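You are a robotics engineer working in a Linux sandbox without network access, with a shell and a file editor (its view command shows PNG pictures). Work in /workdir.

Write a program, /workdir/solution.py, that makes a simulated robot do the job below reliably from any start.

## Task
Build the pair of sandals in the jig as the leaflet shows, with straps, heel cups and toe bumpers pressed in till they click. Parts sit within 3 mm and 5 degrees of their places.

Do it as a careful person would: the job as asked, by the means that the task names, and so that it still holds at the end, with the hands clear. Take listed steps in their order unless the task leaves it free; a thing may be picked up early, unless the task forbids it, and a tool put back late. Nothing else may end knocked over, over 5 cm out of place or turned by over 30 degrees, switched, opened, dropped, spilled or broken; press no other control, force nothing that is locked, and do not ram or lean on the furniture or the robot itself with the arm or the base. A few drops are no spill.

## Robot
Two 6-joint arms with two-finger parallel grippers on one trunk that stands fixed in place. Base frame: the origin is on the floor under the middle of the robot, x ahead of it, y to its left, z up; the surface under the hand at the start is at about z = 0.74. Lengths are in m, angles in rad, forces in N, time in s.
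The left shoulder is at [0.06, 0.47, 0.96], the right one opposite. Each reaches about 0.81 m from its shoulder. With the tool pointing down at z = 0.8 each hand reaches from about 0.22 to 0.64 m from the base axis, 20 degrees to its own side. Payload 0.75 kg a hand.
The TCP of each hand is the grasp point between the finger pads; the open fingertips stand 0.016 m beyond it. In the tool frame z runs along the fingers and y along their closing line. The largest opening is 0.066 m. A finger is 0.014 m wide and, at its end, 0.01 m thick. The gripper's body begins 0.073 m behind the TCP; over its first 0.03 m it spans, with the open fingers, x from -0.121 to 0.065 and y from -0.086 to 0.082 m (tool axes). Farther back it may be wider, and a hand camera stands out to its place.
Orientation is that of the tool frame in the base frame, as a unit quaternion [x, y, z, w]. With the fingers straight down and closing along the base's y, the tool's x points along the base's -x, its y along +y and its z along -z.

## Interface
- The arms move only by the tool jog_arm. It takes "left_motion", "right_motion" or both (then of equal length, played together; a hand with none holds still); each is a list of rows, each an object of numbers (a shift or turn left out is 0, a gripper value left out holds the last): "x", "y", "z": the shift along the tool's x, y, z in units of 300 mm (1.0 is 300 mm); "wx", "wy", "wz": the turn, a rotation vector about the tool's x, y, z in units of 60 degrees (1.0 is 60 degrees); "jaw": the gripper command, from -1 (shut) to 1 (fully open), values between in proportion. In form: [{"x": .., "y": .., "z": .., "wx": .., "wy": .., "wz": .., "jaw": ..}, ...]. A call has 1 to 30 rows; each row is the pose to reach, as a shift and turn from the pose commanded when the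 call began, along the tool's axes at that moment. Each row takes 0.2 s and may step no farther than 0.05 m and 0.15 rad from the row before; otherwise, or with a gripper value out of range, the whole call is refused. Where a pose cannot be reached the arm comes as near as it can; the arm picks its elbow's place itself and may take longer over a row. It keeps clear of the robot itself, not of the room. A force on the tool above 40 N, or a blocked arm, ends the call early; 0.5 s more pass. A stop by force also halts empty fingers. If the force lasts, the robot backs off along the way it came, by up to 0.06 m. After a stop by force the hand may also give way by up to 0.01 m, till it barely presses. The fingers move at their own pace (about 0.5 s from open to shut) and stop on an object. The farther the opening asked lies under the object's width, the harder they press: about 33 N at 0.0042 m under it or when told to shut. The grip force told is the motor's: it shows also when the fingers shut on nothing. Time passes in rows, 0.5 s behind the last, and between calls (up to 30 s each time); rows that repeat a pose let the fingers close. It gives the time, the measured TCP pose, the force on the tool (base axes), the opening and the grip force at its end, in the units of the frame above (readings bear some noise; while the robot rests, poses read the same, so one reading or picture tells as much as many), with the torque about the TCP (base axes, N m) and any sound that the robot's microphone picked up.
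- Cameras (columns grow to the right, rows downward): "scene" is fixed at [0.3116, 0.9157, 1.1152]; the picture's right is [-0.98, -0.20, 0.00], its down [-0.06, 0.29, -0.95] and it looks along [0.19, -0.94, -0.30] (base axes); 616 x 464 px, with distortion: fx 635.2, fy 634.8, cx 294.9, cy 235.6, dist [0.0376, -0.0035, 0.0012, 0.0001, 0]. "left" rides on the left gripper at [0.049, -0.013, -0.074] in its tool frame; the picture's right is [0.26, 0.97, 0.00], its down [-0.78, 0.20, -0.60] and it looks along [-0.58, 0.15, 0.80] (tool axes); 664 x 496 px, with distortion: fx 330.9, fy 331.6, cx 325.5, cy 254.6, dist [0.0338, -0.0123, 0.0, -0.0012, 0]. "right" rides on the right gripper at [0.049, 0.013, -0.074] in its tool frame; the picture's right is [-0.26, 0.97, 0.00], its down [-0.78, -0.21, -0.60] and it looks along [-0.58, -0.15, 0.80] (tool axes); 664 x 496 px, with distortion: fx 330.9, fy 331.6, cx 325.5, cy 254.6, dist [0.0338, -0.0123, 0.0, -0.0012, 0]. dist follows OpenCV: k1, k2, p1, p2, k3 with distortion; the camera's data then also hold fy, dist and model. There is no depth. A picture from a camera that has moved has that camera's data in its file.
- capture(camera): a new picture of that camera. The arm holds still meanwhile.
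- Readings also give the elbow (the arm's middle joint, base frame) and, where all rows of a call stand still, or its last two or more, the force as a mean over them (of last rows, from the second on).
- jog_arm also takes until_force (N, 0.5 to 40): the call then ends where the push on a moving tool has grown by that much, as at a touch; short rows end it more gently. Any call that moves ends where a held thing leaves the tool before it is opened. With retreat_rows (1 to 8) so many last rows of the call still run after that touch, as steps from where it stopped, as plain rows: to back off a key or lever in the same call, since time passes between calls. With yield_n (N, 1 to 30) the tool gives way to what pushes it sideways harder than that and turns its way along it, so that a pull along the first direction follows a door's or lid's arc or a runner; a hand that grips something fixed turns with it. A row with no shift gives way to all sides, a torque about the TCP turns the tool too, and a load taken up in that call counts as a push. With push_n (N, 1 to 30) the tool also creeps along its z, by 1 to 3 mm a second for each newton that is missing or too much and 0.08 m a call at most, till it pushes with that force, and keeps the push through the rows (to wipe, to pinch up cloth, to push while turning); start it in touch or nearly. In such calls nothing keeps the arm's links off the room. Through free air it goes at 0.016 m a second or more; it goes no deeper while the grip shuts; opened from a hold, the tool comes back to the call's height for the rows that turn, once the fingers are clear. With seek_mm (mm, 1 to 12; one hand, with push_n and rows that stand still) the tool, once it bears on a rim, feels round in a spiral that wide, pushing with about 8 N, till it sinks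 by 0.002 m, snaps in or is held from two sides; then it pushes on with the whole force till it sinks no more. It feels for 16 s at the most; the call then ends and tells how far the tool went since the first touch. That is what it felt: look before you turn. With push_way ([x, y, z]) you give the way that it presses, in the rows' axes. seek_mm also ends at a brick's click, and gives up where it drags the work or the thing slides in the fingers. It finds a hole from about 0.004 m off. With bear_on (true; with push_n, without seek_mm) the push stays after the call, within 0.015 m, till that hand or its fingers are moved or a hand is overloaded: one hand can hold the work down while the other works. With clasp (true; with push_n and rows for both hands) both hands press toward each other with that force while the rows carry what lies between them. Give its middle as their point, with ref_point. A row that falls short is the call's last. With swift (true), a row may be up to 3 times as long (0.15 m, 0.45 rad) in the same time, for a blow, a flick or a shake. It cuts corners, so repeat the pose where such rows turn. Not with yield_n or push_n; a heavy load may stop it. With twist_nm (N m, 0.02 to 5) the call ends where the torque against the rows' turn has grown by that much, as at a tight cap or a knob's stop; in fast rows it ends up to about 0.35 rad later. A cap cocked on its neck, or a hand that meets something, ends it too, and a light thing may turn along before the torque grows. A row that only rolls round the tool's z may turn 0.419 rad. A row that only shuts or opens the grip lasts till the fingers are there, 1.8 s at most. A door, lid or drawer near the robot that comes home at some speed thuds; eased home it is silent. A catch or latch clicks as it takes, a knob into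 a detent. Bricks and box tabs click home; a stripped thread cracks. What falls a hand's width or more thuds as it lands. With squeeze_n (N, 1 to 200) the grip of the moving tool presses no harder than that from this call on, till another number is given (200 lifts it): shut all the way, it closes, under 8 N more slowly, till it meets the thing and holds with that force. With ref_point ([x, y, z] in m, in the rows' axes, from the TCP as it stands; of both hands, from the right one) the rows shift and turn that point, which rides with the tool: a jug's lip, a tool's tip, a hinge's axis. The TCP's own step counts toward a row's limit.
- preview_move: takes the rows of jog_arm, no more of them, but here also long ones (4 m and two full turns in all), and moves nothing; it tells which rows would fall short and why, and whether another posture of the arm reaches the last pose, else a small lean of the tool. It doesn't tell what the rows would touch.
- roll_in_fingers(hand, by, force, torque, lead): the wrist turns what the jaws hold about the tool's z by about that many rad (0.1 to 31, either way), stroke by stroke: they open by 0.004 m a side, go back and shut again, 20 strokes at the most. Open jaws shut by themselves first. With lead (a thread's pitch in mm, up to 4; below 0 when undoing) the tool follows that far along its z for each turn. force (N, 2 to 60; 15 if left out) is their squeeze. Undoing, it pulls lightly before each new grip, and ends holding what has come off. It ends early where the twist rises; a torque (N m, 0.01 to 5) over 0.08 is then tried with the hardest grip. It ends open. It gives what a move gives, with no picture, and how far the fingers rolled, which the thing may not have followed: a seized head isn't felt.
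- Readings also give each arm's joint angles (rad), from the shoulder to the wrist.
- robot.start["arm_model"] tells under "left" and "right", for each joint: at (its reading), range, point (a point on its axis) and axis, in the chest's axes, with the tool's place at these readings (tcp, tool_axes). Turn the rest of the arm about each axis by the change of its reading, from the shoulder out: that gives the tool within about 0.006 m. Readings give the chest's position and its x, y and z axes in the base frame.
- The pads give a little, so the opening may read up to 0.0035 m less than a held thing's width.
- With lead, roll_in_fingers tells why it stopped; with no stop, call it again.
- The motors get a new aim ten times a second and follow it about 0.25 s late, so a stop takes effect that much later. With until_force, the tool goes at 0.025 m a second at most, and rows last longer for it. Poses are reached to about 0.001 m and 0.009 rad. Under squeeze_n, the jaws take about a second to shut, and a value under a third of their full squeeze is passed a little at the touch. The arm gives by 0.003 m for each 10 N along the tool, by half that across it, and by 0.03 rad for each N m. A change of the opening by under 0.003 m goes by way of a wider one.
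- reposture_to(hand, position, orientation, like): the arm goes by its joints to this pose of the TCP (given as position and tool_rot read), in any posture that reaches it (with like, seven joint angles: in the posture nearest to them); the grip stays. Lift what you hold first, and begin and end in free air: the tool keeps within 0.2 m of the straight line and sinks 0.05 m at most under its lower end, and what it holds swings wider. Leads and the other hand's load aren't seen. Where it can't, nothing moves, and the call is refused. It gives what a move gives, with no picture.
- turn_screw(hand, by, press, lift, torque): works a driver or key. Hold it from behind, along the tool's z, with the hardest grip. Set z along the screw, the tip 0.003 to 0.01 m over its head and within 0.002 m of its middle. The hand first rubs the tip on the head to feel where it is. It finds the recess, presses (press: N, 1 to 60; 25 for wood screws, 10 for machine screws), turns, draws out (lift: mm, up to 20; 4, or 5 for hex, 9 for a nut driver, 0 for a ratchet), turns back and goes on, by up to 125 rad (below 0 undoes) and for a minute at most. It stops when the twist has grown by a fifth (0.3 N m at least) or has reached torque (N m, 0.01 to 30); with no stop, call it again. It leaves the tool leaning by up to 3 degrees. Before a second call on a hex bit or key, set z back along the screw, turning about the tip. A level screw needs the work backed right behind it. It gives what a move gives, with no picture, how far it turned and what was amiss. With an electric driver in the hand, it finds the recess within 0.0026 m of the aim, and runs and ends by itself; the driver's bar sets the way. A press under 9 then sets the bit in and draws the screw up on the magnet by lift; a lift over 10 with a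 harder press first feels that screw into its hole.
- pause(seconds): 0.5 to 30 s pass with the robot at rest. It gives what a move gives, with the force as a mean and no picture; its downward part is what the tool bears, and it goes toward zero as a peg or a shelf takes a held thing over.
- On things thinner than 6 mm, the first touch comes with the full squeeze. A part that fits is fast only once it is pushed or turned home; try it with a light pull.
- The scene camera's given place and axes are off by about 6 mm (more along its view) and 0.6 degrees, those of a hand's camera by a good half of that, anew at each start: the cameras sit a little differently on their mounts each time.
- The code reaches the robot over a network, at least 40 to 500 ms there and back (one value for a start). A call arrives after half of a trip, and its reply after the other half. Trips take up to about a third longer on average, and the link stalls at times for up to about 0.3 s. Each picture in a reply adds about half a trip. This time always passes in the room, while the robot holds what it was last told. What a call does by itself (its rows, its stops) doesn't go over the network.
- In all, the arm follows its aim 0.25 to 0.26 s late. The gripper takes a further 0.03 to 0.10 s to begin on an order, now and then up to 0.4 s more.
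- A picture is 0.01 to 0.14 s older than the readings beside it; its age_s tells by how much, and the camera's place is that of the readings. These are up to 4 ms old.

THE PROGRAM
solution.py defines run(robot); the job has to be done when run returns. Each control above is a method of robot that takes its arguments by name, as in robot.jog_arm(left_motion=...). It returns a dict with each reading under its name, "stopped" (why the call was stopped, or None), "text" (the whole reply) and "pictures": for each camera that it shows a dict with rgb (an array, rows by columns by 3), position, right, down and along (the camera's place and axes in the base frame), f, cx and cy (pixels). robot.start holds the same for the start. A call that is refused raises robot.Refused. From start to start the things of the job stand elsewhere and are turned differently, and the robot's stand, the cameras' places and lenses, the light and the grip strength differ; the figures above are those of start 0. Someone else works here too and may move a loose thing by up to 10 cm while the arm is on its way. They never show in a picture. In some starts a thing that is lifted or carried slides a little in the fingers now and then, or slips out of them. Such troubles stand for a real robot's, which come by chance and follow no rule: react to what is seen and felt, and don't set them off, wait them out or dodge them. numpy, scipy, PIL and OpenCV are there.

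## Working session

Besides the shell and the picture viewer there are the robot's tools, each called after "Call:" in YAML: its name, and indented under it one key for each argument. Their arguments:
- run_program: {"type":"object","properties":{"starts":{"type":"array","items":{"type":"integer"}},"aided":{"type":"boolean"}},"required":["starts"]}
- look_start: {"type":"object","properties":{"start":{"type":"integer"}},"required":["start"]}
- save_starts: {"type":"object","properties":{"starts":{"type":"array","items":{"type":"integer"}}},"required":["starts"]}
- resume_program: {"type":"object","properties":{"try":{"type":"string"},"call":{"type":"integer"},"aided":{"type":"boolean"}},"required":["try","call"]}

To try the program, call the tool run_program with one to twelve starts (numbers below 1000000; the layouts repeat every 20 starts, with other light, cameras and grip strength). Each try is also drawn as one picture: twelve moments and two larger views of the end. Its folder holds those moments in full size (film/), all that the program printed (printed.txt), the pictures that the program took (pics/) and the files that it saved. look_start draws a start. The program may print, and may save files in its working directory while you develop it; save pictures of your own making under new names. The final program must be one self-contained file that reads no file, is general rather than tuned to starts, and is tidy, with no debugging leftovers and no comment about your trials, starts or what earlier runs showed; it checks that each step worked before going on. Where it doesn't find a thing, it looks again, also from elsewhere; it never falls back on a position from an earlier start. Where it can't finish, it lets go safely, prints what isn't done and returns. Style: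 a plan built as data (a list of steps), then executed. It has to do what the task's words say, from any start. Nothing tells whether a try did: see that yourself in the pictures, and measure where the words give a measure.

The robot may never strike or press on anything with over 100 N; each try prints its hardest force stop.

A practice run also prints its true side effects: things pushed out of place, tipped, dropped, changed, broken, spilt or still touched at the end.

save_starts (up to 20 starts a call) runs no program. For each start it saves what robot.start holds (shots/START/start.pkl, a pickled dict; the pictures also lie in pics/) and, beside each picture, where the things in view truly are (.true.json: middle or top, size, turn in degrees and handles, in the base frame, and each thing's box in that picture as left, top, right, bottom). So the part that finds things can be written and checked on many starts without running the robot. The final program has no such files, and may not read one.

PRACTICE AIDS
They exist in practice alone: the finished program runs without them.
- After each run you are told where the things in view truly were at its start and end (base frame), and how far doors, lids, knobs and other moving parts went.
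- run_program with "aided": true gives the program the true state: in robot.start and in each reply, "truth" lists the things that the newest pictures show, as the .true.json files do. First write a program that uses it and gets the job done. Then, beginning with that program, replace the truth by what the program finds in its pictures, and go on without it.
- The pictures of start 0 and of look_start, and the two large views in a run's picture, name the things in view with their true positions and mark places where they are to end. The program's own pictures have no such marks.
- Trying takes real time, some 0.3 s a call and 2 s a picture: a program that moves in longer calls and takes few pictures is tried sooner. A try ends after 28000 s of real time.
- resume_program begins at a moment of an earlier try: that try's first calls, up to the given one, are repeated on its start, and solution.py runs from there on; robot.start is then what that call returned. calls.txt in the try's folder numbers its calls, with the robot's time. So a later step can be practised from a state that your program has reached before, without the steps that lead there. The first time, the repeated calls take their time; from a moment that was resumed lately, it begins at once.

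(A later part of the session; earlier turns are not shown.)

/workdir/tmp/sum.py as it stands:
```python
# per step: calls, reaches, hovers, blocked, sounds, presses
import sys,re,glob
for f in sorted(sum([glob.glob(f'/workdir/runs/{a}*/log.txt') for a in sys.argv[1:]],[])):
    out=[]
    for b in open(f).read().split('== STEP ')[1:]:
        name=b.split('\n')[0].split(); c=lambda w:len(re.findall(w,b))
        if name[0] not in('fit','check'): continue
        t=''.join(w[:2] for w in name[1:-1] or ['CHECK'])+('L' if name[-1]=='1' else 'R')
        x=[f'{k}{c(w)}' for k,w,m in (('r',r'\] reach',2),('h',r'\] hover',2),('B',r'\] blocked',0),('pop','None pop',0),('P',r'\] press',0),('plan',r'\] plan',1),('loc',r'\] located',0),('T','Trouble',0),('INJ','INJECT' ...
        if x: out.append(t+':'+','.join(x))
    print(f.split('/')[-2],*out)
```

```bash
cd /workdir && cat src/h_job.py
```

```text
# ---------------------------------------------------------------- the job

Step = namedtuple("Step", "action arguments")
PLAN = [Step("calibrate", [1]), Step("calibrate", [-1]), Step("find_jig", []),
        Step("survey", [1]), Step("survey", [-1]),
        Step("fit", ["outsole", 1]), Step("fit", ["outsole", -1]),
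        Step("fit", ["shank", -1]), Step("fit", ["shank", 1]),
        Step("fit", ["heel cushion", 1]), Step("fit", ["ball cushion", 1]),
        Step("fit", ["heel cushion", -1]), Step("fit", ["ball cushion", -1]),
        Step("check", [INSERTS, 1]), Step("check", [INSERTS, -1]),
        Step("fit", ["footbed", -1]), Step("fit", ["footbed", 1]),
        Step("fit", ["heel cup", -1]), Step("fit", ["heel cup", 1]),
        Step("fit", ["toe bumper", -1]), Step("fit", ["toe bumper", 1]),
        Step("fit", ["toe strap", 1]), Step("fit", ["middle strap", 1]), Step("fit", ["instep strap", 1]),
        Step("fit", ["toe strap", -1]), Step("fit", ["middle strap", -1]), Step("fit", ["instep strap", -1]),
        Step("check", [SOCKETS, -1]), Step("check", [SOCKETS, 1])]
ATTEMPTS = 6

# How deep (mm) a part sinks into its place, and how high its worst corner may stand for it to count as in there.
ENTRY = {"outsole": 7, "footbed": 13, **dict.fromkeys(INSERTS, 7), **dict.fromkeys(SOCKETS, PEG)}
PROUD = {"outsole": 2, "footbed": 2, **dict.fromkeys(INSERTS, 4), **dict.fromkeys(SOCKETS, PEG - 5)}
ASIDES = ((0, 0), (0, 0), (-0.9, 0), (0, 0.9), (0, -0.9), (0.9, 0))
LOOKOUTS = ((0.33, 0.17), (0.36, 0.36), (0.42, 0.36), (0.30, 0.30), (0.42, 0.22))
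TIP = np.array([7.0, 0, 16]) * MM


class Builder:
    def __init__(self, robot):
        self.world = World(robot)
        self.hands, self.parts, self.link = self.world.hands, self.world.parts, self.world.link
        self.part, self.setbacks = None, Counter()

    # ------------------------------------------------------------ moving about

    def travel(self, hand, target):
        """Goes up, over everything on the way, and down to the target or as near above it as is safe."""
        relief, points = Relief(self.world), hand_points(hand.opening)
        if hand.load is not None:
            points = np.vstack([points, apply(hand.load.pose, hand.load.points[::3])])
        way, roundabout = hand.way_to(target)
        rooms = [min(relief.room(apply(at, points), 15), apply(at, points)[:, 2].min() - TABLE - 0.018) for at in way]
        height = max(at[2, 3] - room for at, room in zip(way, rooms)) + 0.012
        rise = [way[0]] * int(way[0][2, 3] < height - 0.004)
        for stop in rise + way[8:17:8] * int(roundabout) + [target]:
            hand.move(shifted(stop, UP * max(0, height - stop[2, 3])))

    def park(self, hand):
        hand.opening = OPEN
        self.travel(hand, pose([0.38, self.world.midline + hand.side * 0.3, 0.92], attitude(0, 10 * DEG)))

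    def make_way_for(self, hand):
        other = self.hands[-hand.side]
        if other.side * (other.tool[1, 3] - self.world.midline) < 0.25 or other.tool[2, 3] < 0.88:
            self.park(other)

    def peer(self, spot, distance, heading=0, tilt=10):
        """Brings the nearer hand's camera before a spot, and returns that hand."""
        hand = self.hands[1 if spot[1] > self.world.midline else -1]
        self.make_way_for(hand)
        hand.opening = OPEN
        self.travel(hand, aim(hand, spot, UP * distance, heading, tilt, 0.02))
        return hand

    # ------------------------------------------------------------ looking round

    def lookouts(self, hand):
        """Takes the hand to one place after another from which it overlooks its half of the bench."""
        for x, y in LOOKOUTS:
            target = pose([x, self.world.midline + hand.side * y, 1.0], attitude(0, 0))
            if hand.looked_from is None:
                with suppress(Trouble):
                    hand.start_from(target)
            if norm(difference(hand.command, target)) > 0.001:
                hand.move(target)
            yield

    def calibrate(self, side):
        hand = self.hands[side]
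        if not any(calibrate_mount(hand, self.world.snap(hand)) for _ in self.lookouts(hand)):
            raise Trouble(f"the {hand.name} camera does not show the fingers")

    def find_jig(self):
        """Finds the jig, and behind it the rack with its parts."""
        world = self.world
        for hand in self.hands.values():
            for _ in self.lookouts(hand):
                picture = world.snap(hand)
                if world.search(picture, hand, world.jig, (0.24, 0.66, -0.4, 0.3)):
                    world.put(world.rack, None, world.jig.pose @ pose([0.18, 0, 0]), spread([15, 15, 0.05], [0.02, 0.02, 2]))
                    for kind, side in itertools.product(SOCKETS, (1, -1)):
                        world.put(self.parts[kind, side], world.rack, rack_place(kind, side), SEATED)
                    if world.track(picture, hand, world.rack):
                        return
                world.lose(world.rack)
                for part in self.parts.values():
                    world.put(part, None, None, NOTHING)
        raise Trouble("the jig and the rack are not to be seen")

    def survey(self, side):
        """Finds the loose parts of one sandal. Any that stay unseen are sought when their turn comes."""
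        world, hand = self.world, self.hands[side]
        loose = [self.parts[kind, side] for kind in COLOURS if kind not in SOCKETS]
        area = (0.26, 0.62, *sorted(self.world.midline + side * np.array([0.11, 0.57])))
        for number, _ in enumerate(self.lookouts(hand)):
            picture = world.look(hand, distance=0.6)
            missing = [part for part in loose if part.pose is None and not world.search(picture, hand, part, area)]
            if number and not missing:
                break
        world.note("survey", hand.name, number, [(p.kind, round(p.quality, 2)) for p in loose if p.pose is not None])

    def locate(self, part):
        """Seeks a part that has strayed: round its last place first, then all over the bench."""
        world, seat_site = self.world, self.seat_site(part)
        hints = [self.place_of(seat_site)] + ([] if part.last_place is None else [part.last_place])
        last = apply(hints[-1], part.middle)[:2]
        if part.kind in SOCKETS:
            hints.append(world.place(world.rack) @ rack_place(part.kind, part.side))
        spots = [last + step for step in ((0, 0), (-0.07, 0.07), (-0.07, -0.07), (0.06, 0))]
        grid = itertools.product((0.33, 0.55), self.world.midline + np.linspace(-0.48, 0.48, 7))
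        for x, y in spots + sorted(grid, key=lambda spot: norm(spot - last)):
            hand = self.peer([x, y, TABLE], 0.17)
            picture = world.look(hand, distance=0.35)
            area = (max(x - 0.2, 0.2), min(x + 0.2, 0.74), y - 0.2, y + 0.2)
            if world.search(picture, hand, part, area, hints) and self.examine(part, hints):
                break
            world.put(part, None, None, NOTHING)
        else:
            raise Trouble(f"the {part} is nowhere to be seen")
        part.askew = True
        part.pose = part.pose @ max(symmetries(part), key=lambda turn: (part.pose @ turn)[2, 2])
        if self.is_in(part):
            world.hand_over(part, seat_site.base, SEATED * 4)
        elif part.kind not in SOCKETS and part.pose[2, 2] > np.cos(5 * DEG) and \
                np.ptp(np.r_[apply(part.pose, part.rims[-1][0])[:, 2], TABLE]) < 0.003:
            part.askew = False
            world.level(part, TABLE)
        world.note("located", str(part), part.askew, np.round(world.place(part)[:3, 3], 4), np.round(rotvec(world.place(part)[:3, :3]) / DEG))

    def examine(self, part, hints):
        """Looks at a part from close by and from several sides, until two views agree. Tells whether they did."""
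        world, agreeing, failures = self.world, 0, 0
        for heading, tilt in ((-35, 24), (35, 24), (0, 0), (-60, 10), (60, 10)):
            place = world.place(part)
            x, y, z = apply(place, part.middle)
            hand = self.peer([x, y, z], 0.05 + 0.4 * part.radius, heading, tilt)
            picture = world.look(hand, part, CROOKED)
            world.note("examine", str(part), round(part.quality, 2), np.round(difference(world.place(part), place) / UNITS, 1))
            if part.quality > 0.6:
                agreeing += 1
            elif world.search(picture, hand, part, (x - 0.07, x + 0.07, y - 0.07, y + 0.07), [world.place(part), *hints]):
                agreeing = 1
            else:
                failures += 1
                world.put(part, None, place, FALLEN)
            if 2 in (agreeing, failures):
                break
        return agreeing == 2

    # ------------------------------------------------------------ where a part is, against where it is to go

    def seat_site(self, part):
        base = self.parts["footbed" if part.kind in SOCKETS else "outsole", part.side]
        return Site(self.world.jig if part.kind == "outsole" else base, seat(part.kind, part.side), ENTRY[part.kind], 0)

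    def place_of(self, site):
        return self.world.place(site.base) @ site.pose

    def offset(self, part, site):
        """The nudge from a site to the part, in the site's axes."""
        offset = inverse(self.place_of(site)) @ self.world.place(part)
        return difference(offset @ max(symmetries(part), key=lambda turn: np.trace((offset @ turn)[:3, :3])), np.eye(4))

    def miss(self, part, site, aside=(0, 0)):
        """How far (mm) a part is off a site at its worst corner: sideways, and upward."""
        delta, (length, width) = self.offset(part, site), abs(part.box[:, :2]).max(0)
        twist = abs(delta[5]) * max(length, width) * (part.kind != "heel cushion")
        self.world.last_miss = np.round(delta / UNITS, 1)  # note
        return norm(delta[:2] / MM - aside) + twist / MM, (delta[2] + abs(delta[3:5]) @ [width, length]) / MM

    def is_in(self, part):
        if part.pose is None or self.seat_site(part).base.pose is None or isinstance(part.parent, Hand):
            return False
        sideways, upward = self.miss(part, self.seat_site(part))
        return sideways < 4.5 and -7 < upward < PROUD[part.kind]

    # ------------------------------------------------------------ picking

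    def sight(self, part, move):
        """Hovers over a part with open fingers. Tells whether it lies where the move takes it to lie."""
        world, hand = self.world, move.hand
        expected = world.place(part)
        tool = expected @ move.tool
        hover = shifted(tool, UP * (apply(expected, part.points)[:, 2].max() + 0.03 - tool[2, 3]))
        self.make_way_for(hand)
        hand.opening = opening_for(move.hold)
        self.travel(hand, hover)
        if norm(difference(hand.tool, hover)[:3]) > 0.008:
            hand.move(hover)
        picture = world.look(hand, part, CROOKED if part.askew else FOUND if part.parent is None else SEATED * 9)
        moved = difference(world.place(part), expected)
        world.note("seen", round(part.quality, 2), np.round(moved / UNITS, 1))
        if part not in picture.seen:
            world.lose(part)
            return False
        return norm(moved[:3]) < 0.012 and norm(moved[3:]) < 10 * DEG

    def reach(self, hand, target):
        """Lowers the open fingers round a part."""
        if norm(difference(hand.tool, target)[:2]) > 0.003:
            hand.move(shifted(target, UP * (hand.tool[2, 3] - target[2, 3] - 0.006)))
        for attempt in range(8):
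            hand.approach(target)
            miss = np.abs(difference(hand.tool, target)[:3] @ target[:3, :3]) / MM
            self.world.note("reach", np.round(difference(hand.tool, target) / UNITS, 1))
            if miss[1] < 3 and norm(miss[::2]) < 1.8 + 0.4 * attempt:
                return
        raise Trouble(f"the {hand.name} hand did not get to the {self.part}")

    def square_up(self, part, move):
        """Shut fingers draw a loose part to their middle, and turn one with flat sides to their pads."""
        tool = move.hand.tool
        held, nominal = inverse(tool) @ part.pose, inverse(move.tool)
        if part.kind in INSERTS:
            closing = held[:3, :3] @ move.tool[:3, 1]
            held = nudged(held, np.r_[0, 0, 0, np.cross(closing, [0, 1, 0])])
        part.pose = tool @ shifted(held, [0, -apply(held @ inverse(nominal), PAD)[1], 0])

    def pick(self, part, move):
        world, hand, width = self.world, move.hand, move.hold.width * MM
        self.reach(hand, world.place(part) @ move.tool)
        hand.shut(LIGHT if part.kind in SOCKETS else FULL)
        world.note("gap", hand.gap, width)
        if not max(width - 0.006, 0.002) < hand.gap < width + 0.004:
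            raise Trouble(f"the fingers did not close on the {part}")
        if part.parent is None:
            self.square_up(part, move)
        world.loosen(part, RELEASED if part.askew else LOOSE * 4 if part.parent is None else SEATED)
        world.look(hand, part, CROOKED * part.askew)
        if part.kind in INSERTS and part.parent is None:
            self.square_up(part, move)
        world.hand_over(part, hand, HELD * (25 if part.askew else 4))
        hand.load, hand.load_width, start = part, width, hand.tool
        world.note("held", round(part.quality, 2), np.round(difference(inverse(part.pose), move.tool) / UNITS, 1))
        if part.kind in SOCKETS or part.askew:
            hand.move(shifted(start, UP * (ENTRY[part.kind] + 8) * MM), SLOW)
            world.note("drawn", np.round(difference(hand.tool, start)[:3] / MM, 1), hand.gap)
            if hand.tool[2, 3] - start[2, 3] < ENTRY[part.kind] * MM:
                hand.move(start, SLOW)
                self.let_go(hand, None)
                raise Trouble(f"the {part} is stuck")
        hand.squeeze = move.hold.squeeze

    # ------------------------------------------------------------ putting down

    def tool_for(self, part, site, height, aside=(0, 0)):
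        place = self.place_of(site)
        return shifted(place, (place[:3, :2] @ aside + UP * height) * MM) @ inverse(part.pose)

    def line_up(self, hand, site, height, aside):
        """Hovers with the part over a site until the camera shows it true. Tells whether it came near enough."""
        part = hand.load
        for _ in range(4):
            for attempt in range(5):
                hand.approach(self.tool_for(part, site, height, aside))
                if self.miss(part, site, aside)[0] < 0.7 + 0.2 * attempt:
                    break
            self.world.look(hand)
            error = self.miss(part, site, aside)[0]
            self.world.note("hover", attempt, self.world.last_miss, round(part.quality, 2))
            if error < 1.2:
                break
        return error < 2.5

    def sink(self, hand, site, height, push, aside=(0, 0)):
        """Lowers the part to a height (mm) over a site, with a push (N). Gives the height that it came to."""
        hand.move(self.tool_for(hand.load, site, height, aside), SLOW, push)
        self.world.note("sink", height, push, self.miss(hand.load, site) and self.world.last_miss, self.link.clicks)
        return self.miss(hand.load, site)[1]

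    def enter(self, hand, site):
        """Gets the part started in its holes or its pocket, lifting it again wherever it meets a rim."""
        part, started = hand.load, site.entry - 2.7
        for aside in ASIDES:
            if self.line_up(hand, site, site.entry + (5 if part.radius > 0.05 else 4), aside):
                drag = 0
                for push in (1.5, 2, 2):
                    if self.sink(hand, site, site.entry - 4.5, push, np.add(aside, drag)) < started:
                        return
                    drag = np.clip(aside - self.offset(part, site)[:2] / MM, -1.5, 1.5)
                self.world.look(hand, part)
                if self.miss(part, site)[1] < started:
                    return
                self.world.note("blocked", self.world.last_miss)
        raise Trouble(f"the {part} does not go into the {site.base}")

    def put(self, hand, site):
        world, part = self.world, hand.load
        clicking = part.kind in SOCKETS and site.base not in (None, world.rack)
        self.travel(hand, self.tool_for(part, site, site.entry + 10))
        if site.base is not None and site.base.side:
            world.loosen(site.base, spread([0.3, 0.3, 0], [0, 0, 0.15]))
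        world.look(hand)
        if site.base is None:
            hand.approach(self.tool_for(part, site, 6))
            self.sink(hand, site, -1, 2)
        else:
            self.enter(hand, site)
            clicks = self.link.clicks
            for push in (5, 9) if clicking else (4, 8):
                if self.sink(hand, site, 0, push) < 1.2 and not clicking or self.link.clicks > clicks:
                    break
        self.let_go(hand, site.base, 3 * clicking)
        picture = world.look(hand, part, CROOKED)
        world.note("placed", str(part), self.miss(part, site) and world.last_miss, round(part.quality, 2), self.link.clicks)
        if part not in picture.seen or not self.is_in(part):
            world.lose(part)

    def let_go(self, hand, base, push=0):
        world, part = self.world, hand.load
        top = apply(world.place(part), part.points)[:, 2].max()
        world.hand_over(part, base, RELEASED)
        hand.load, part.askew = None, True
        hand.release(hand.load_width + FINGER_PLAY, max(top + 0.028 - hand.tool[2, 3], 0.02), push)

    # ------------------------------------------------------------ pressing home

    def press(self, part):
        """Presses on a pegged part with the tips of the shut fingers, harder and harder until it clicks."""
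        world, hand = self.world, self.hands[part.side]
        spot = np.array([WALLS[part.kind][0][-1][0] * MM if part.kind in WALLS else 0, 0, part.box[1, 2]])
        home = apply(self.place_of(self.seat_site(part)), spot)
        axes = aim(hand, home, TIP, 0, 10, 0.06)[:3, :3]

        def tool(place, height):
            return pose(apply(place, spot) + UP * height, axes) @ pose(-TIP)

        self.make_way_for(hand)
        hand.opening = 0
        self.travel(hand, tool(world.place(part), 0.02))
        world.look(hand)
        for attempt in range(6):
            hand.approach(tool(world.place(part), 0.007))
            miss = difference(hand.tool, tool(world.place(part), 0))
            world.note("press", str(part), round(part.quality, 2), np.round(miss[:3] / MM, 1))
            if norm(miss[:2]) < (1.3 + 0.2 * attempt) * MM:
                break
        clicks = self.link.clicks
        for push in (5, 10, 16, 22):
            hand.move(tool(self.place_of(self.seat_site(part)), 0), SLOW, push)
            world.note("  pushed", push, np.round(difference(hand.tool, tool(self.place_of(self.seat_site(part)), 0))[:3] / MM, 1), self.link.clicks)
            if self.link.clicks > clicks:
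                break
        hand.release(0, 0.025)

    def click_in(self, part):
        """Presses this part, then the others, until as many clicks have been heard as parts are fitted."""
        world = self.world
        fitted = [other for other in self.parts.values() if other.kind in SOCKETS and self.is_in(other)]
        for other in sorted(fitted, key=lambda other: norm(world.place(other)[:3, 3] - world.place(part)[:3, 3])):
            if self.link.clicks < len(fitted):
                self.press(other)
        if self.link.clicks < len(fitted):
            world.lose(part)
            self.locate(part)
            if not self.is_in(part) or self.miss(part, self.seat_site(part))[1] > 3:
                self.link.clicks = len(fitted) - 1
                return False
        self.link.clicks = len(fitted)
        return True

    # ------------------------------------------------------------ the steps

    def fit(self, kind, side):
        """Brings a part to its place from wherever it is, until it is seen, and where it clicks heard, to be in."""
        world = self.world
        self.part = part = self.parts[kind, side]
        for _ in range(8):
            if part.pose is None:
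                self.locate(part)
            site = self.seat_site(part)
            if self.is_in(part) and (kind not in SOCKETS or self.click_in(part)):
                if kind in SOCKETS:
                    world.put(part, site.base, shifted(site.pose, UP * MM), SEATED)
                else:
                    world.level(part, site.pose[2, 3])
                self.part, part.askew = None, False
                return
            move = plan_move(world, part, site, self.setbacks)
            part.pose = part.pose @ move.symmetry
            if self.sight(part, move):
                self.setbacks[part, move.hand, move.hold] += 1
                self.pick(part, move)
                self.put(move.hand, move.site)
                self.setbacks[part, move.hand, move.hold] -= 1
        raise Trouble(f"the {part} will not go into its place")

    def check(self, kinds, side):
        """Looks over a layer of one sandal, and fits anew what is not in its place."""
        world = self.world
        hand = self.peer(apply(world.place(self.parts["outsole", side]), [0, 0, 0.02]), 0.09)
        seen = world.look(hand).seen
        for kind in kinds:
            part = self.parts[kind, side]
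            if part not in seen and part.pose is not None:
                hand = self.peer(apply(world.place(part), part.middle), 0.06)
                seen |= world.look(hand, part, RELEASED).seen
            world.note("check", str(part), part in seen, round(part.quality, 2))
            if part not in seen:
                world.lose(part)
            self.fit(kind, side)

    def set_aside(self, hand):
        """Puts the held part down at the handiest free site or, failing that, straight below."""
        world, part = self.world, hand.load
        relief = Relief(world)
        sites = rest_sites(world, relief, part)
        with suppress(Trouble):
            if sites:
                tools = np.array([self.tool_for(part, site, 2) for site in sites])
                costs = tool_costs(hand, relief, tools, hand.load_width + FINGER_PLAY, 0.03) + [site.cost for site in sites]
                if costs.min() < COST_LIMIT:
                    self.put(hand, sites[np.argmin(costs)])
        if hand.holding:
            with suppress(Trouble):
                hand.move(shifted(hand.tool, -UP * max(relief.room(apply(world.place(part), part.points)), 0)), SLOW, 1.5)

    def recover(self):
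        """Frees the hands after a trouble. The part that was being worked on is then to be sought anew."""
        for hand in self.hands.values():
            if hand.holding:
                self.set_aside(hand)
        if self.part is not None:
            self.world.lose(self.part)
        for hand in self.hands.values():
            hand.load, hand.squeeze = None, FULL
            if hand.tool[2, 3] < 0.88 or 0.002 < hand.gap and hand.opening == 0:
                with suppress(Trouble):
                    hand.release(hand.gap + FINGER_PLAY if hand.gap > 0.002 else 0, 0.04)

    def do(self, step):
        """Carries out a step, starting it anew after each trouble. Tells whether it worked."""
        for _ in range(ATTEMPTS):
            try:
                getattr(self, step.action)(*step.arguments)
                return True
            except Trouble as trouble:
                print(f"Trouble: {trouble}.")
                self.recover()
        return False


def run(robot):
    builder = Builder(robot)
    finished = all(builder.do(step) for step in PLAN)
    for hand in builder.hands.values():
        with suppress(Trouble):
            builder.park(hand)
    if finished:
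        print("Both sandals are built.")
    else:
        missing = [str(part) for part in builder.parts.values() if not builder.is_in(part)]
        print("Not done:", ", ".join(missing) or "the last check of the sandals")
```

```bash
cd /workdir && python tmp/sum.py 020 | cut -c1-220 | head -120
```

```text
020_start0 shL:h3 foR:plan2,loc1 tobuR:r4,pop1,P2 tobuL:r3,pop1,P2 tostL:pop1,P1 mistL:pop1,P2
020_start1 shL:r4 hecuL:r4,plan2,loc1,T1 mistL:pop1,P1 tostR:r4
020_start11 shR:plan2,loc1 shL:h3,B1 hecuL:B1 bacuL:h3,B1 tobuR:r3 tostL:pop1,P1 instL:pop1,P2
020_start16 tobuR:r3 tobuL:r3,P1 mistL:h3 instL:r3,pop1,P1
020_start17 shL:r4 foR:plan2,loc1 tobuR:r3 tostL:pop2,P11,loc1 mistL:pop1,P4 instL:r3 mistR:pop1,P3
020_start18 hecuL:r3 hecuR:plan2,loc1 hecuL:plan2,loc1,T1 tostL:B1 mistL:pop1,P1 instL:h3 tostR:pop1,P4
020_start19 shR:h3 hecuR:r3 mistL:pop1,P1 instL:r3
020_start2 ouL:h4 shR:r5 shL:r3 hecuL:h3 foR:plan2,loc1 hecuR:h3 hecuL:r3,h4,B1 tobuR:r3 tobuL:r3,pop1,P5 tostL:pop1,P1 mistL:pop1,P3 instR:r3,pop1,P1
020_start3 bacuL:plan2 tobuR:r3 tobuL:r3 tostL:B1,pop1,P3 mistL:pop2,P8 mistR:pop1,P2
020_start5 shR:r3 mistL:pop1,P1 instR:r3
020_start6 shL:h4 bacuL:r3,h3 hecuL:pop1,P1 tobuL:r3 tostL:r3 mistL:r3,pop1,P1 instR:r3
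020_start8 shL:h3 hecuL:h3,B1 tobuR:pop1,P1 tostL:pop1,P6 instL:r3,loc5,T6
```

```bash
cd /workdir && ls runs/020_start8 && grep -n "plan left instep" runs/020_start8/log.txt | head; n=$(grep -n "plan left instep" runs/020_start8/log.txt | head -1 | cut -d: -f1); tail -n +$((n-12)) runs/020_start8/log.txt | cut -c1-200 | head -70
```

```text
calls.txt
film
film.png
log.txt
looks.pkl
pics
printed.txt
rec.pkl
solution.py
234:[381] plan left instep strap left Hold(contact=(0, 0, 14), width=48, heading=0, cost=0, squeeze=200) (22, 0) cost 13 start 7 end 7 site 0
[362] plan left middle strap left Hold(contact=(0, 0, 10), width=60, heading=0, cost=0, squeeze=200) (16, 0) cost 12 start 9 end 4 site 0
[365] seen 0.76 [ 0.  -0.   0.   0.  -0.  -0.1]
[366] reach [ 0.5  0.1  0.9 -0.1 -0.2  0.1]
[367] gap 0.0598 0.06
[368] held 0.61 [-0.5 -0.2  0.1  0.2 -0.1  0.4]
[369] drawn [-0.8 -0.9 24.9] 0.0598
[377] hover 3 [-0.5  0.7 16.8  0.1  0.6  0.2] 0.67
[378] sink 13.03 1.5 [-0.3 -1.1 14.3 -0.3  0.2 -0.1] 5
   !! [379] None snap  [-1.4, 3.5, 6.8] [-0.2, -1.1, -1.0]
[379] sink 0 5 [ 0.8  0.1  1.  -0.  -0.4 -0.2] 6
[381] placed left middle strap [ 0.4 -0.   1.  -0.5 -0.2 -0.1] 0.79 6
[381] == STEP fit instep strap 1
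[381] plan left instep strap left Hold(contact=(0, 0, 14), width=48, heading=0, cost=0, squeeze=200) (22, 0) cost 13 start 7 end 7 site 0
[383] seen 0.81 [-0. -0.  0. -0. -0. -0.]
[384] reach [ 1.7  1.1  4.  -0.3 -0.3  0.1]
[385] reach [-2.5  1.6 -4.6  0.2  0.6  0.3]
[386] reach [ 0.9  0.1 -0.1 -0.  -0.3 -0.1]
[387] gap 0.0476 0.048
[388] held 0.71 [-1.4 -0.1 -3.6  0.2  0.   0.3]
[389] drawn [ 2.6 -3.6 33.8] 0.0485
   !! [390] stopped in row 5 (left hand): the held thing left the tool; the commanded pose is now the measured one None  [-7.6, 3.8, -0.3] [-0.8, -0.2, -0.3]
Trouble: the left instep strap slipped from the fingers.
[399] examine left instep strap 0.78 [ 0.1  1.4  0.2 -2.5  1.6 -4.2]
[401] examine left instep strap 0.76 [-0.   0.3 -0.1 -0.1  0.  -0.3]
[401] located left instep strap True [0.689  0.0773 0.7485] [-55.  77.  56.]
Trouble: no hand can take the left instep strap where it lies.
[406] examine left instep strap 0.75 [-0.4 -0.6  0.3  0.3 -0.1  0.5]
[408] examine left instep strap 0.75 [ 0.   0.1 -0.1 -0.1 -0.1 -0.3]
[408] located left instep strap True [0.6892 0.0767 0.7485] [-55.  77.  56.]
Trouble: no hand can take the left instep strap where it lies.
[413] examine left instep strap 0.74 [-0.5 -0.6  0.3  0.4  0.   0.4]
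[415] examine left instep strap 0.75 [ 0.2  0.   0.1 -0.1 -0.1 -0.5]
[415] located left instep strap True [0.6893 0.0766 0.7486] [-55.  77.  55.]
Trouble: no hand can take the left instep strap where it lies.
[420] examine left instep strap 0.76 [-0.2 -0.3  0.1  0.3  0.   0.4]
[422] examine left instep strap 0.75 [-0.1  0.2  0.  -0.1 -0.  -0.4]
[422] located left instep strap True [0.689  0.0769 0.7486] [-55.  77.  56.]
Trouble: no hand can take the left instep strap where it lies.
[427] examine left instep strap 0.74 [-0.5 -0.6  0.1  0.5  0.   0.6]
[429] examine left instep strap 0.75 [ 0.2  0.6 -0.  -0.  -0.  -0. ]
[429] located left instep strap True [0.6893 0.0771 0.7484] [-56.  77.  56.]
Trouble: no hand can take the left instep strap where it lies.
Not done: left instep strap, right instep strap, right middle strap, right toe strap
```

```bash
cd /workdir && cat src/e_arm.py
```

```text
# ---------------------------------------------------------------- the arms

DOWN = np.diag([-1.0, 1, -1])
JOINT_AXES = np.eye(3)[[2, 1, 1, 2, 1, 2]]
LINKS = np.array([[0, 0, 0], [0.06, 0, 0.3], [0, 0, 0.3], [0, 0, 0], [0, 0, 0.1997], [0, 0, 0]])
RANGES = np.array([[-3.04, -1.8, 0.5, -3.04, 0.02, -3.04], [3.04, 1.219, 3.09, 3.04, 2.19, 3.04]])
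REACH, BIG_TURN = 0.599, 1.6
OPEN = 0.066
LIGHT, FULL = 8, 200
MOUNTS = {"left": pose([0.049, -0.0125, -0.074], rot(np.array([-31.19, -24.01, 72.36]) * DEG)),
          "right": pose([0.049, 0.0125, -0.074], rot(np.array([-25.68, -33.41, 100.85]) * DEG))}
STIFFNESS = np.array([70.0, 250, 230, 100, 100, 14])

# The trim takes readings to true poses: joint offsets, bending under weight, shifts of base and tool, and a
# remainder that wanders as the arm moves.
TRIM_DOUBT = np.r_[[0.035] * 3, [0.05] * 3, [0.02] * 4, [0.005] * 3, [0.001] * 3, [0.005] * 3, [0.0006] * 3, [0.002] * 3]
WANDER = slice(19, 25)

# The lag takes commands to readings: a bias and a friction band for each joint, sag under weight, and a shift of
# the controller's aim.
LAG = np.r_[[0] * 6, 0.0053, 0.026, 0.03, 0.0026, 0.003, 0.006, 0.045, 0.022, 0.03, 0.06, [0] * 3]
LAG_DOUBT = np.r_[[0.002] * 6, 0.001, 0.004, 0.005, 0.0007, 0.001, 0.0015, 0.006, 0.01, 0.03, 0.03, [0.001] * 3]
STICK_SLIP = np.array([1.5, 2.4, 4.0, 2.5, 3.5, 3.5]) * 0.001
BIAS, AIM = slice(0, 6), slice(16, 19)


Pace = namedtuple("Pace", "last growth most")
BRISK, GENTLE = Pace(0.003, 0.8, 0.032), Pace(0.0015, 0.4, 0.016)
SLOW, RISING = Pace(0.0015, 0.3, 0.005), Pace(0.004, 0.5, 0.006)


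class Trouble(Exception):
    """A move or a look did not work out."""


class Link:
    """The robot, with a count of the clicks that it has heard, less the pops of parts that came out again."""

    def __init__(self, robot):
        self.robot, self.clicks = robot, 0

    def call(self, control, **arguments):
        try:
            reply = getattr(self.robot, control)(**arguments)
        except self.robot.Refused as refusal:
            raise Trouble(f"{control} was refused: {refusal}") from refusal
        heard = str(reply.get("heard"))
        self.clicks += heard.count("snap") - heard.count("pop")
        return reply


def attitude(yaw, tilt):
    """Tool axes with the fingers leaning forward by tilt, then turned about the vertical."""
    return rz(yaw) @ ry(-tilt) @ DOWN


def length_of(delta):
    return max(norm(delta[:3]), 0.3 * norm(delta[3:]), 1e-9)


def paced(poses, pace):
    """Rows along a chain of poses. They shorten toward its end, so that the arm does not swing past it."""
    poses = poses[::-1]
    deltas = [difference(b, a) for a, b in zip(poses, poses[1:])]
    marks = np.r_[0, np.cumsum([length_of(delta) for delta in deltas])]
    rows, left = [], 0.0
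    while left < marks[-1]:
        leg = np.searchsorted(marks, left, "right") - 1
        rows.append(nudged(poses[leg], deltas[leg] * (left - marks[leg]) / length_of(deltas[leg])))
        left += min(pace.most, pace.last + pace.growth * left)
    return rows[::-1]


class Hand:
    """One arm: its readings, its kinematics, and moves to true poses that allow for sag and friction."""

    def __init__(self, link, name):
        self.link, self.name = link, name
        self.side = 1 if name == "left" else -1
        self.signs = np.where(JOINT_AXES[:, 2] > 0, -self.side, 1)
        self.shoulder = np.array([0.06, 0.47 * self.side, 0.96])
        self.mount, self.trim, self.slot = MOUNTS[name], np.zeros(len(TRIM_DOUBT)), None
        self.gains, self.looked_from, self.load, self.load_width = None, None, None, 0
        self.read(link.robot.start)
        self.command, self.opening, self.squeeze = self.forward(self.angles)[0], OPEN, FULL
        self.lag, self.lag_covariance = LAG.copy(), np.diag(LAG_DOUBT ** 2)
        self.ways, self.run = np.ones(6), np.zeros(6)

    def read(self, reply):
        self.angles = np.delete(reply[self.name + "_joint angles"], 2)
        self.gap = reply[self.name + "_finger_gap"]

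    @property
    def holding(self):
        return self.load is not None and self.gap > max(self.load_width - 0.012, 0.3 * self.load_width)

    def forward(self, angles):
        """The tool's pose and its Jacobian."""
        place, axes, points, ways = self.shoulder, np.eye(3), [], []
        for axis, link, angle in zip(JOINT_AXES * self.signs[:, None], LINKS, angles):
            points.append(place)
            ways.append(axes @ axis)
            axes = axes @ rot(axis * angle)
            place = place + axes @ link
        return pose(place, axes), np.hstack([np.cross(ways, place - np.array(points)), ways]).T

    def wrist(self, tools):
        return tools[..., :3, 3] - tools[..., :3, 2] * LINKS[4, 2] - self.shoulder

    def solve(self, tools):
        """The joint angles for a pose, or for many."""
        x, y, z = self.wrist(tools).T
        upper, lower, crank = norm(LINKS[1]), LINKS[2, 2], np.arctan2(LINKS[1, 0], LINKS[1, 2])
        span = np.minimum(x * x + y * y + z * z, REACH ** 2)
        bend = np.arccos(np.clip((span - upper ** 2 - lower ** 2) / (2 * upper * lower), -1, 1))
        waist = np.arctan2(y, x)
        lean = np.arctan2(np.hypot(x, y), z) - np.arctan2(lower * np.sin(bend), upper + lower * np.cos(bend))
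        rest = Rotation.from_euler("ZY", np.array([waist, lean + bend]).T).inv().as_matrix() @ tools[..., :3, :3]
        wrist = (np.arctan2(rest[..., 1, 2], rest[..., 0, 2]), np.arccos(np.clip(rest[..., 2, 2], -1, 1)),
                 np.arctan2(rest[..., 2, 1], -rest[..., 2, 0]))
        return self.signs * np.array([waist, lean - crank, bend + crank, *wrist]).T

    def true_pose(self, angles):
        """Where the tool truly is at these readings, and how that changes with the trim."""
        weight = -self.forward(angles)[1][2, 1:5]
        tool, jacobian = self.forward(angles + self.trim[:6] + np.r_[0, weight * self.trim[6:10], 0])
        slopes = np.hstack([jacobian, jacobian[:, 1:5] * weight, np.eye(6)[:, :3], turned(tool[:3, :3]), np.eye(6)])
        return nudged(tool, slopes[:, 10:] @ self.trim[10:]), slopes

    @property
    def tool(self):
        return self.true_pose(self.angles)[0]

    @property
    def camera(self):
        return self.tool @ self.mount

    def reading_for(self, target):
        """The pose that the arm reads when the tool is truly at the target."""
        reading = target
        for _ in range(4):
            angles = self.solve(reading)
            reading = nudged(self.forward(angles)[0], difference(target, self.true_pose(angles)[0]))
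        return reading

    def strain(self, targets, reserve):
        """How far (rad) each of many true poses lies beyond the arm's easy range, with a reserve for the shoulder."""
        targets = pose(-self.trim[10:13]) @ targets @ pose(-self.trim[13:16], rot(-self.trim[16:19]))
        angles = self.solve(targets) - self.trim[:6]
        far = np.linalg.norm(targets[:, :2, 3] - self.shoulder[:2], axis=1)
        angles[:, 1:3] -= np.c_[far, far - norm(LINKS[1]) * np.sin(angles[:, 1] + 0.2)] * self.trim[6:8]
        margins = np.array([0.1, reserve, 0.16, 0.8, 0.18, 0.25])
        beyond = np.maximum(RANGES[0] + margins - angles, angles + margins - RANGES[1]).max(1)
        too_far = np.linalg.norm(self.wrist(targets), axis=1) - REACH
        return np.maximum(0, beyond) + 10 * np.maximum(0, too_far)

    def lag_slopes(self, angles, friction=1.0):
        weight = -self.forward(angles)[1][2, 1:5]
        drag = friction * self.ways * np.r_[1, np.maximum(weight[:2], 0.2), 1, 1, 1]
        return np.hstack([np.eye(6), -np.diag(drag), np.eye(6)[:, 1:5] * weight])

    def command_for(self, angles, push=0.0, friction=1.0):
        """The command that draws the joints to these readings, there to bear down with push (N)."""
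        lag = self.lag_slopes(angles, friction) @ self.lag[:AIM.start]
        aim = angles - lag - push * self.forward(angles)[1][2] / STIFFNESS
        command = shifted(self.forward(np.clip(aim, *RANGES))[0], -self.lag[AIM])
        return self.forward(np.clip(self.solve(command), *RANGES))[0]

    def doubt_lag(self, bias, aim):
        self.lag_covariance[BIAS, BIAS] += bias ** 2 * np.eye(6)
        self.lag_covariance[AIM, AIM] += aim ** 2 * np.eye(3)

    def learn_lag(self):
        """Learns from the joints that ran freely at the end of a move."""
        aim, ran = self.solve(shifted(self.command, self.lag[AIM])), self.run > 0.0025
        slopes = np.hstack([self.lag_slopes(self.angles), np.linalg.pinv(self.forward(aim)[1])[:, :3]])[ran]
        miss = (self.angles - aim)[ran] - slopes[:, :AIM.start] @ self.lag[:AIM.start]
        noise = np.diag(STICK_SLIP[ran] ** 2)
        surprise = miss @ np.linalg.solve(slopes @ self.lag_covariance @ slopes.T + noise, miss) > 18
        self.doubt_lag(0.001 * surprise, 0.004 * surprise)
        gain = self.lag_covariance @ slopes.T @ np.linalg.inv(slopes @ self.lag_covariance @ slopes.T + noise)
        self.lag += gain @ miss
        self.lag_covariance -= gain @ slopes @ self.lag_covariance
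        self.doubt_lag(0, 0.001 * surprise)

    def send(self, rows, openings=()):
        """Plays commanded poses as rows, the first of them with openings of their own. Tells whether all ran."""
        openings = [*openings, *[self.opening] * len(rows)]
        for first in range(0, len(rows), 30):
            motion = []
            for row, opening in zip(rows[first:first + 30], openings[first:]):
                step = inverse(self.command) @ row
                values = np.r_[step[:3, 3] / 0.3, rotvec(step[:3, :3]) / (60 * DEG), 2 * opening / OPEN - 1]
                motion.append(dict(zip(("x", "y", "z", "wx", "wy", "wz", "jaw"), map(float, values))))
            reply = self.link.call("jog_arm", **{self.name + "_motion": motion}, squeeze_n=self.squeeze)
            self.read(reply)
            self.command = rows[first + len(motion) - 1]
            fell_short = reply["stopped"] or "out of reach" in reply["text"]
            if fell_short:
                self.command = self.forward(self.angles)[0]
                self.doubt_lag(0.002, 0.002)
            if self.load is not None and (not self.holding or "left the tool" in str(reply["stopped"])):
                self.load_width = np.inf
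                raise Trouble(f"the {self.load} slipped from the fingers")
            if reply["stopped"]:
                raise Trouble(f"the {self.name} hand was {reply['stopped']}")
            if fell_short:
                return False
        return True

    def commands_along(self, track, push=0.0):
        """The commands that take the joints through a list of readings, taking up the slack where one turns back."""
        commands, before = [], self.angles
        for angles in track:
            turning = (angles - before) * self.ways < -0.0005
            self.ways = np.where(turning, -self.ways, self.ways)
            if turning.any():
                commands.append(self.command_for(before))
            onward = np.maximum((angles - before) * self.ways, 0)
            self.run, before = np.where(turning, 0, self.run) + onward, before + onward * self.ways
            commands.append(self.command_for(angles, push * (angles is track[-1])))
        self.doubt_lag(0.0002 + 0.002 * abs(track[-1] - self.angles).max(), 0.0002)
        return commands

    def follow(self, track, pace, push=None):
        """Takes the joints through a list of readings. With a push (N), the tool may end in touch."""
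        done = self.send(paced([self.command, *self.commands_along(track, push or 0.0)], pace))
        if done and push is None:
            self.learn_lag()
        else:
            self.run = np.zeros(6)
        return done

    def release(self, opening, rise, push=0.0):
        """Eases off to a push (N), opens the fingers and rises, all in one go, so that the hand does not jump."""
        eased = self.command_for(self.angles, push, friction=0.0)
        easing = paced([self.command, eased], SLOW) + [eased]
        away = self.commands_along(self.track_to(self.reading_for(shifted(self.tool, UP * rise))))
        before, self.opening, self.run = self.opening, min(opening, OPEN), np.zeros(6)
        self.send(easing + [eased] * 2 + paced([eased, *away], RISING), [before] * len(easing))

    def way_to(self, target):
        """True poses along the straight way to a target. A big turn goes the way round that the joints allow."""
        tool, shares = self.tool, np.linspace(0, 1, 25)
        delta, change = difference(target, tool), self.solve(self.reading_for(target)) - self.angles
        way = [nudged(tool, delta * share) for share in shares]
        if abs(change[3:]).max() > BIG_TURN:
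            way = [pose(at[:3, 3], self.true_pose(self.angles + change * share)[0][:3, :3]) for at, share in zip(way, shares)]
        return way, abs(change[3:]).max() > BIG_TURN

    def track_to(self, reading):
        """Readings along the straight way to a pose."""
        delta = difference(self.forward(self.angles)[0], reading)
        count = int(length_of(delta) / 0.015) + 1
        return [self.solve(nudged(reading, delta * left / count)) for left in range(count)[::-1]]

    def move(self, target, pace=BRISK, push=None):
        return self.follow(self.track_to(self.reading_for(target)), pace, push)

    def approach(self, target, pace=GENTLE, back=0.004):
        """Goes to a true pose so that each joint ends running the way it will run when the tool goes on down."""
        reading = self.reading_for(target)
        goal = self.solve(reading)
        descent = goal - self.solve(shifted(reading, UP * back))
        before = goal - np.where(descent < 0, -1, 1) * np.clip(abs(descent), back, 3 * back)
        return self.follow(self.track_to(self.forward(before)[0]) + [goal], pace)

    def shut(self, squeeze):
        self.opening, self.squeeze = 0, squeeze
        self.send([self.command] * 3)

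    def start_from(self, target):
        """Goes to a pose by the joints, so that the commanded pose is known exactly."""
        self.read(self.link.call("reposture_to", hand=self.name, position=target[:3, 3].tolist(),
                                 orientation=Rotation.from_matrix(target[:3, :3]).as_quat().tolist()))
        self.command = target
```

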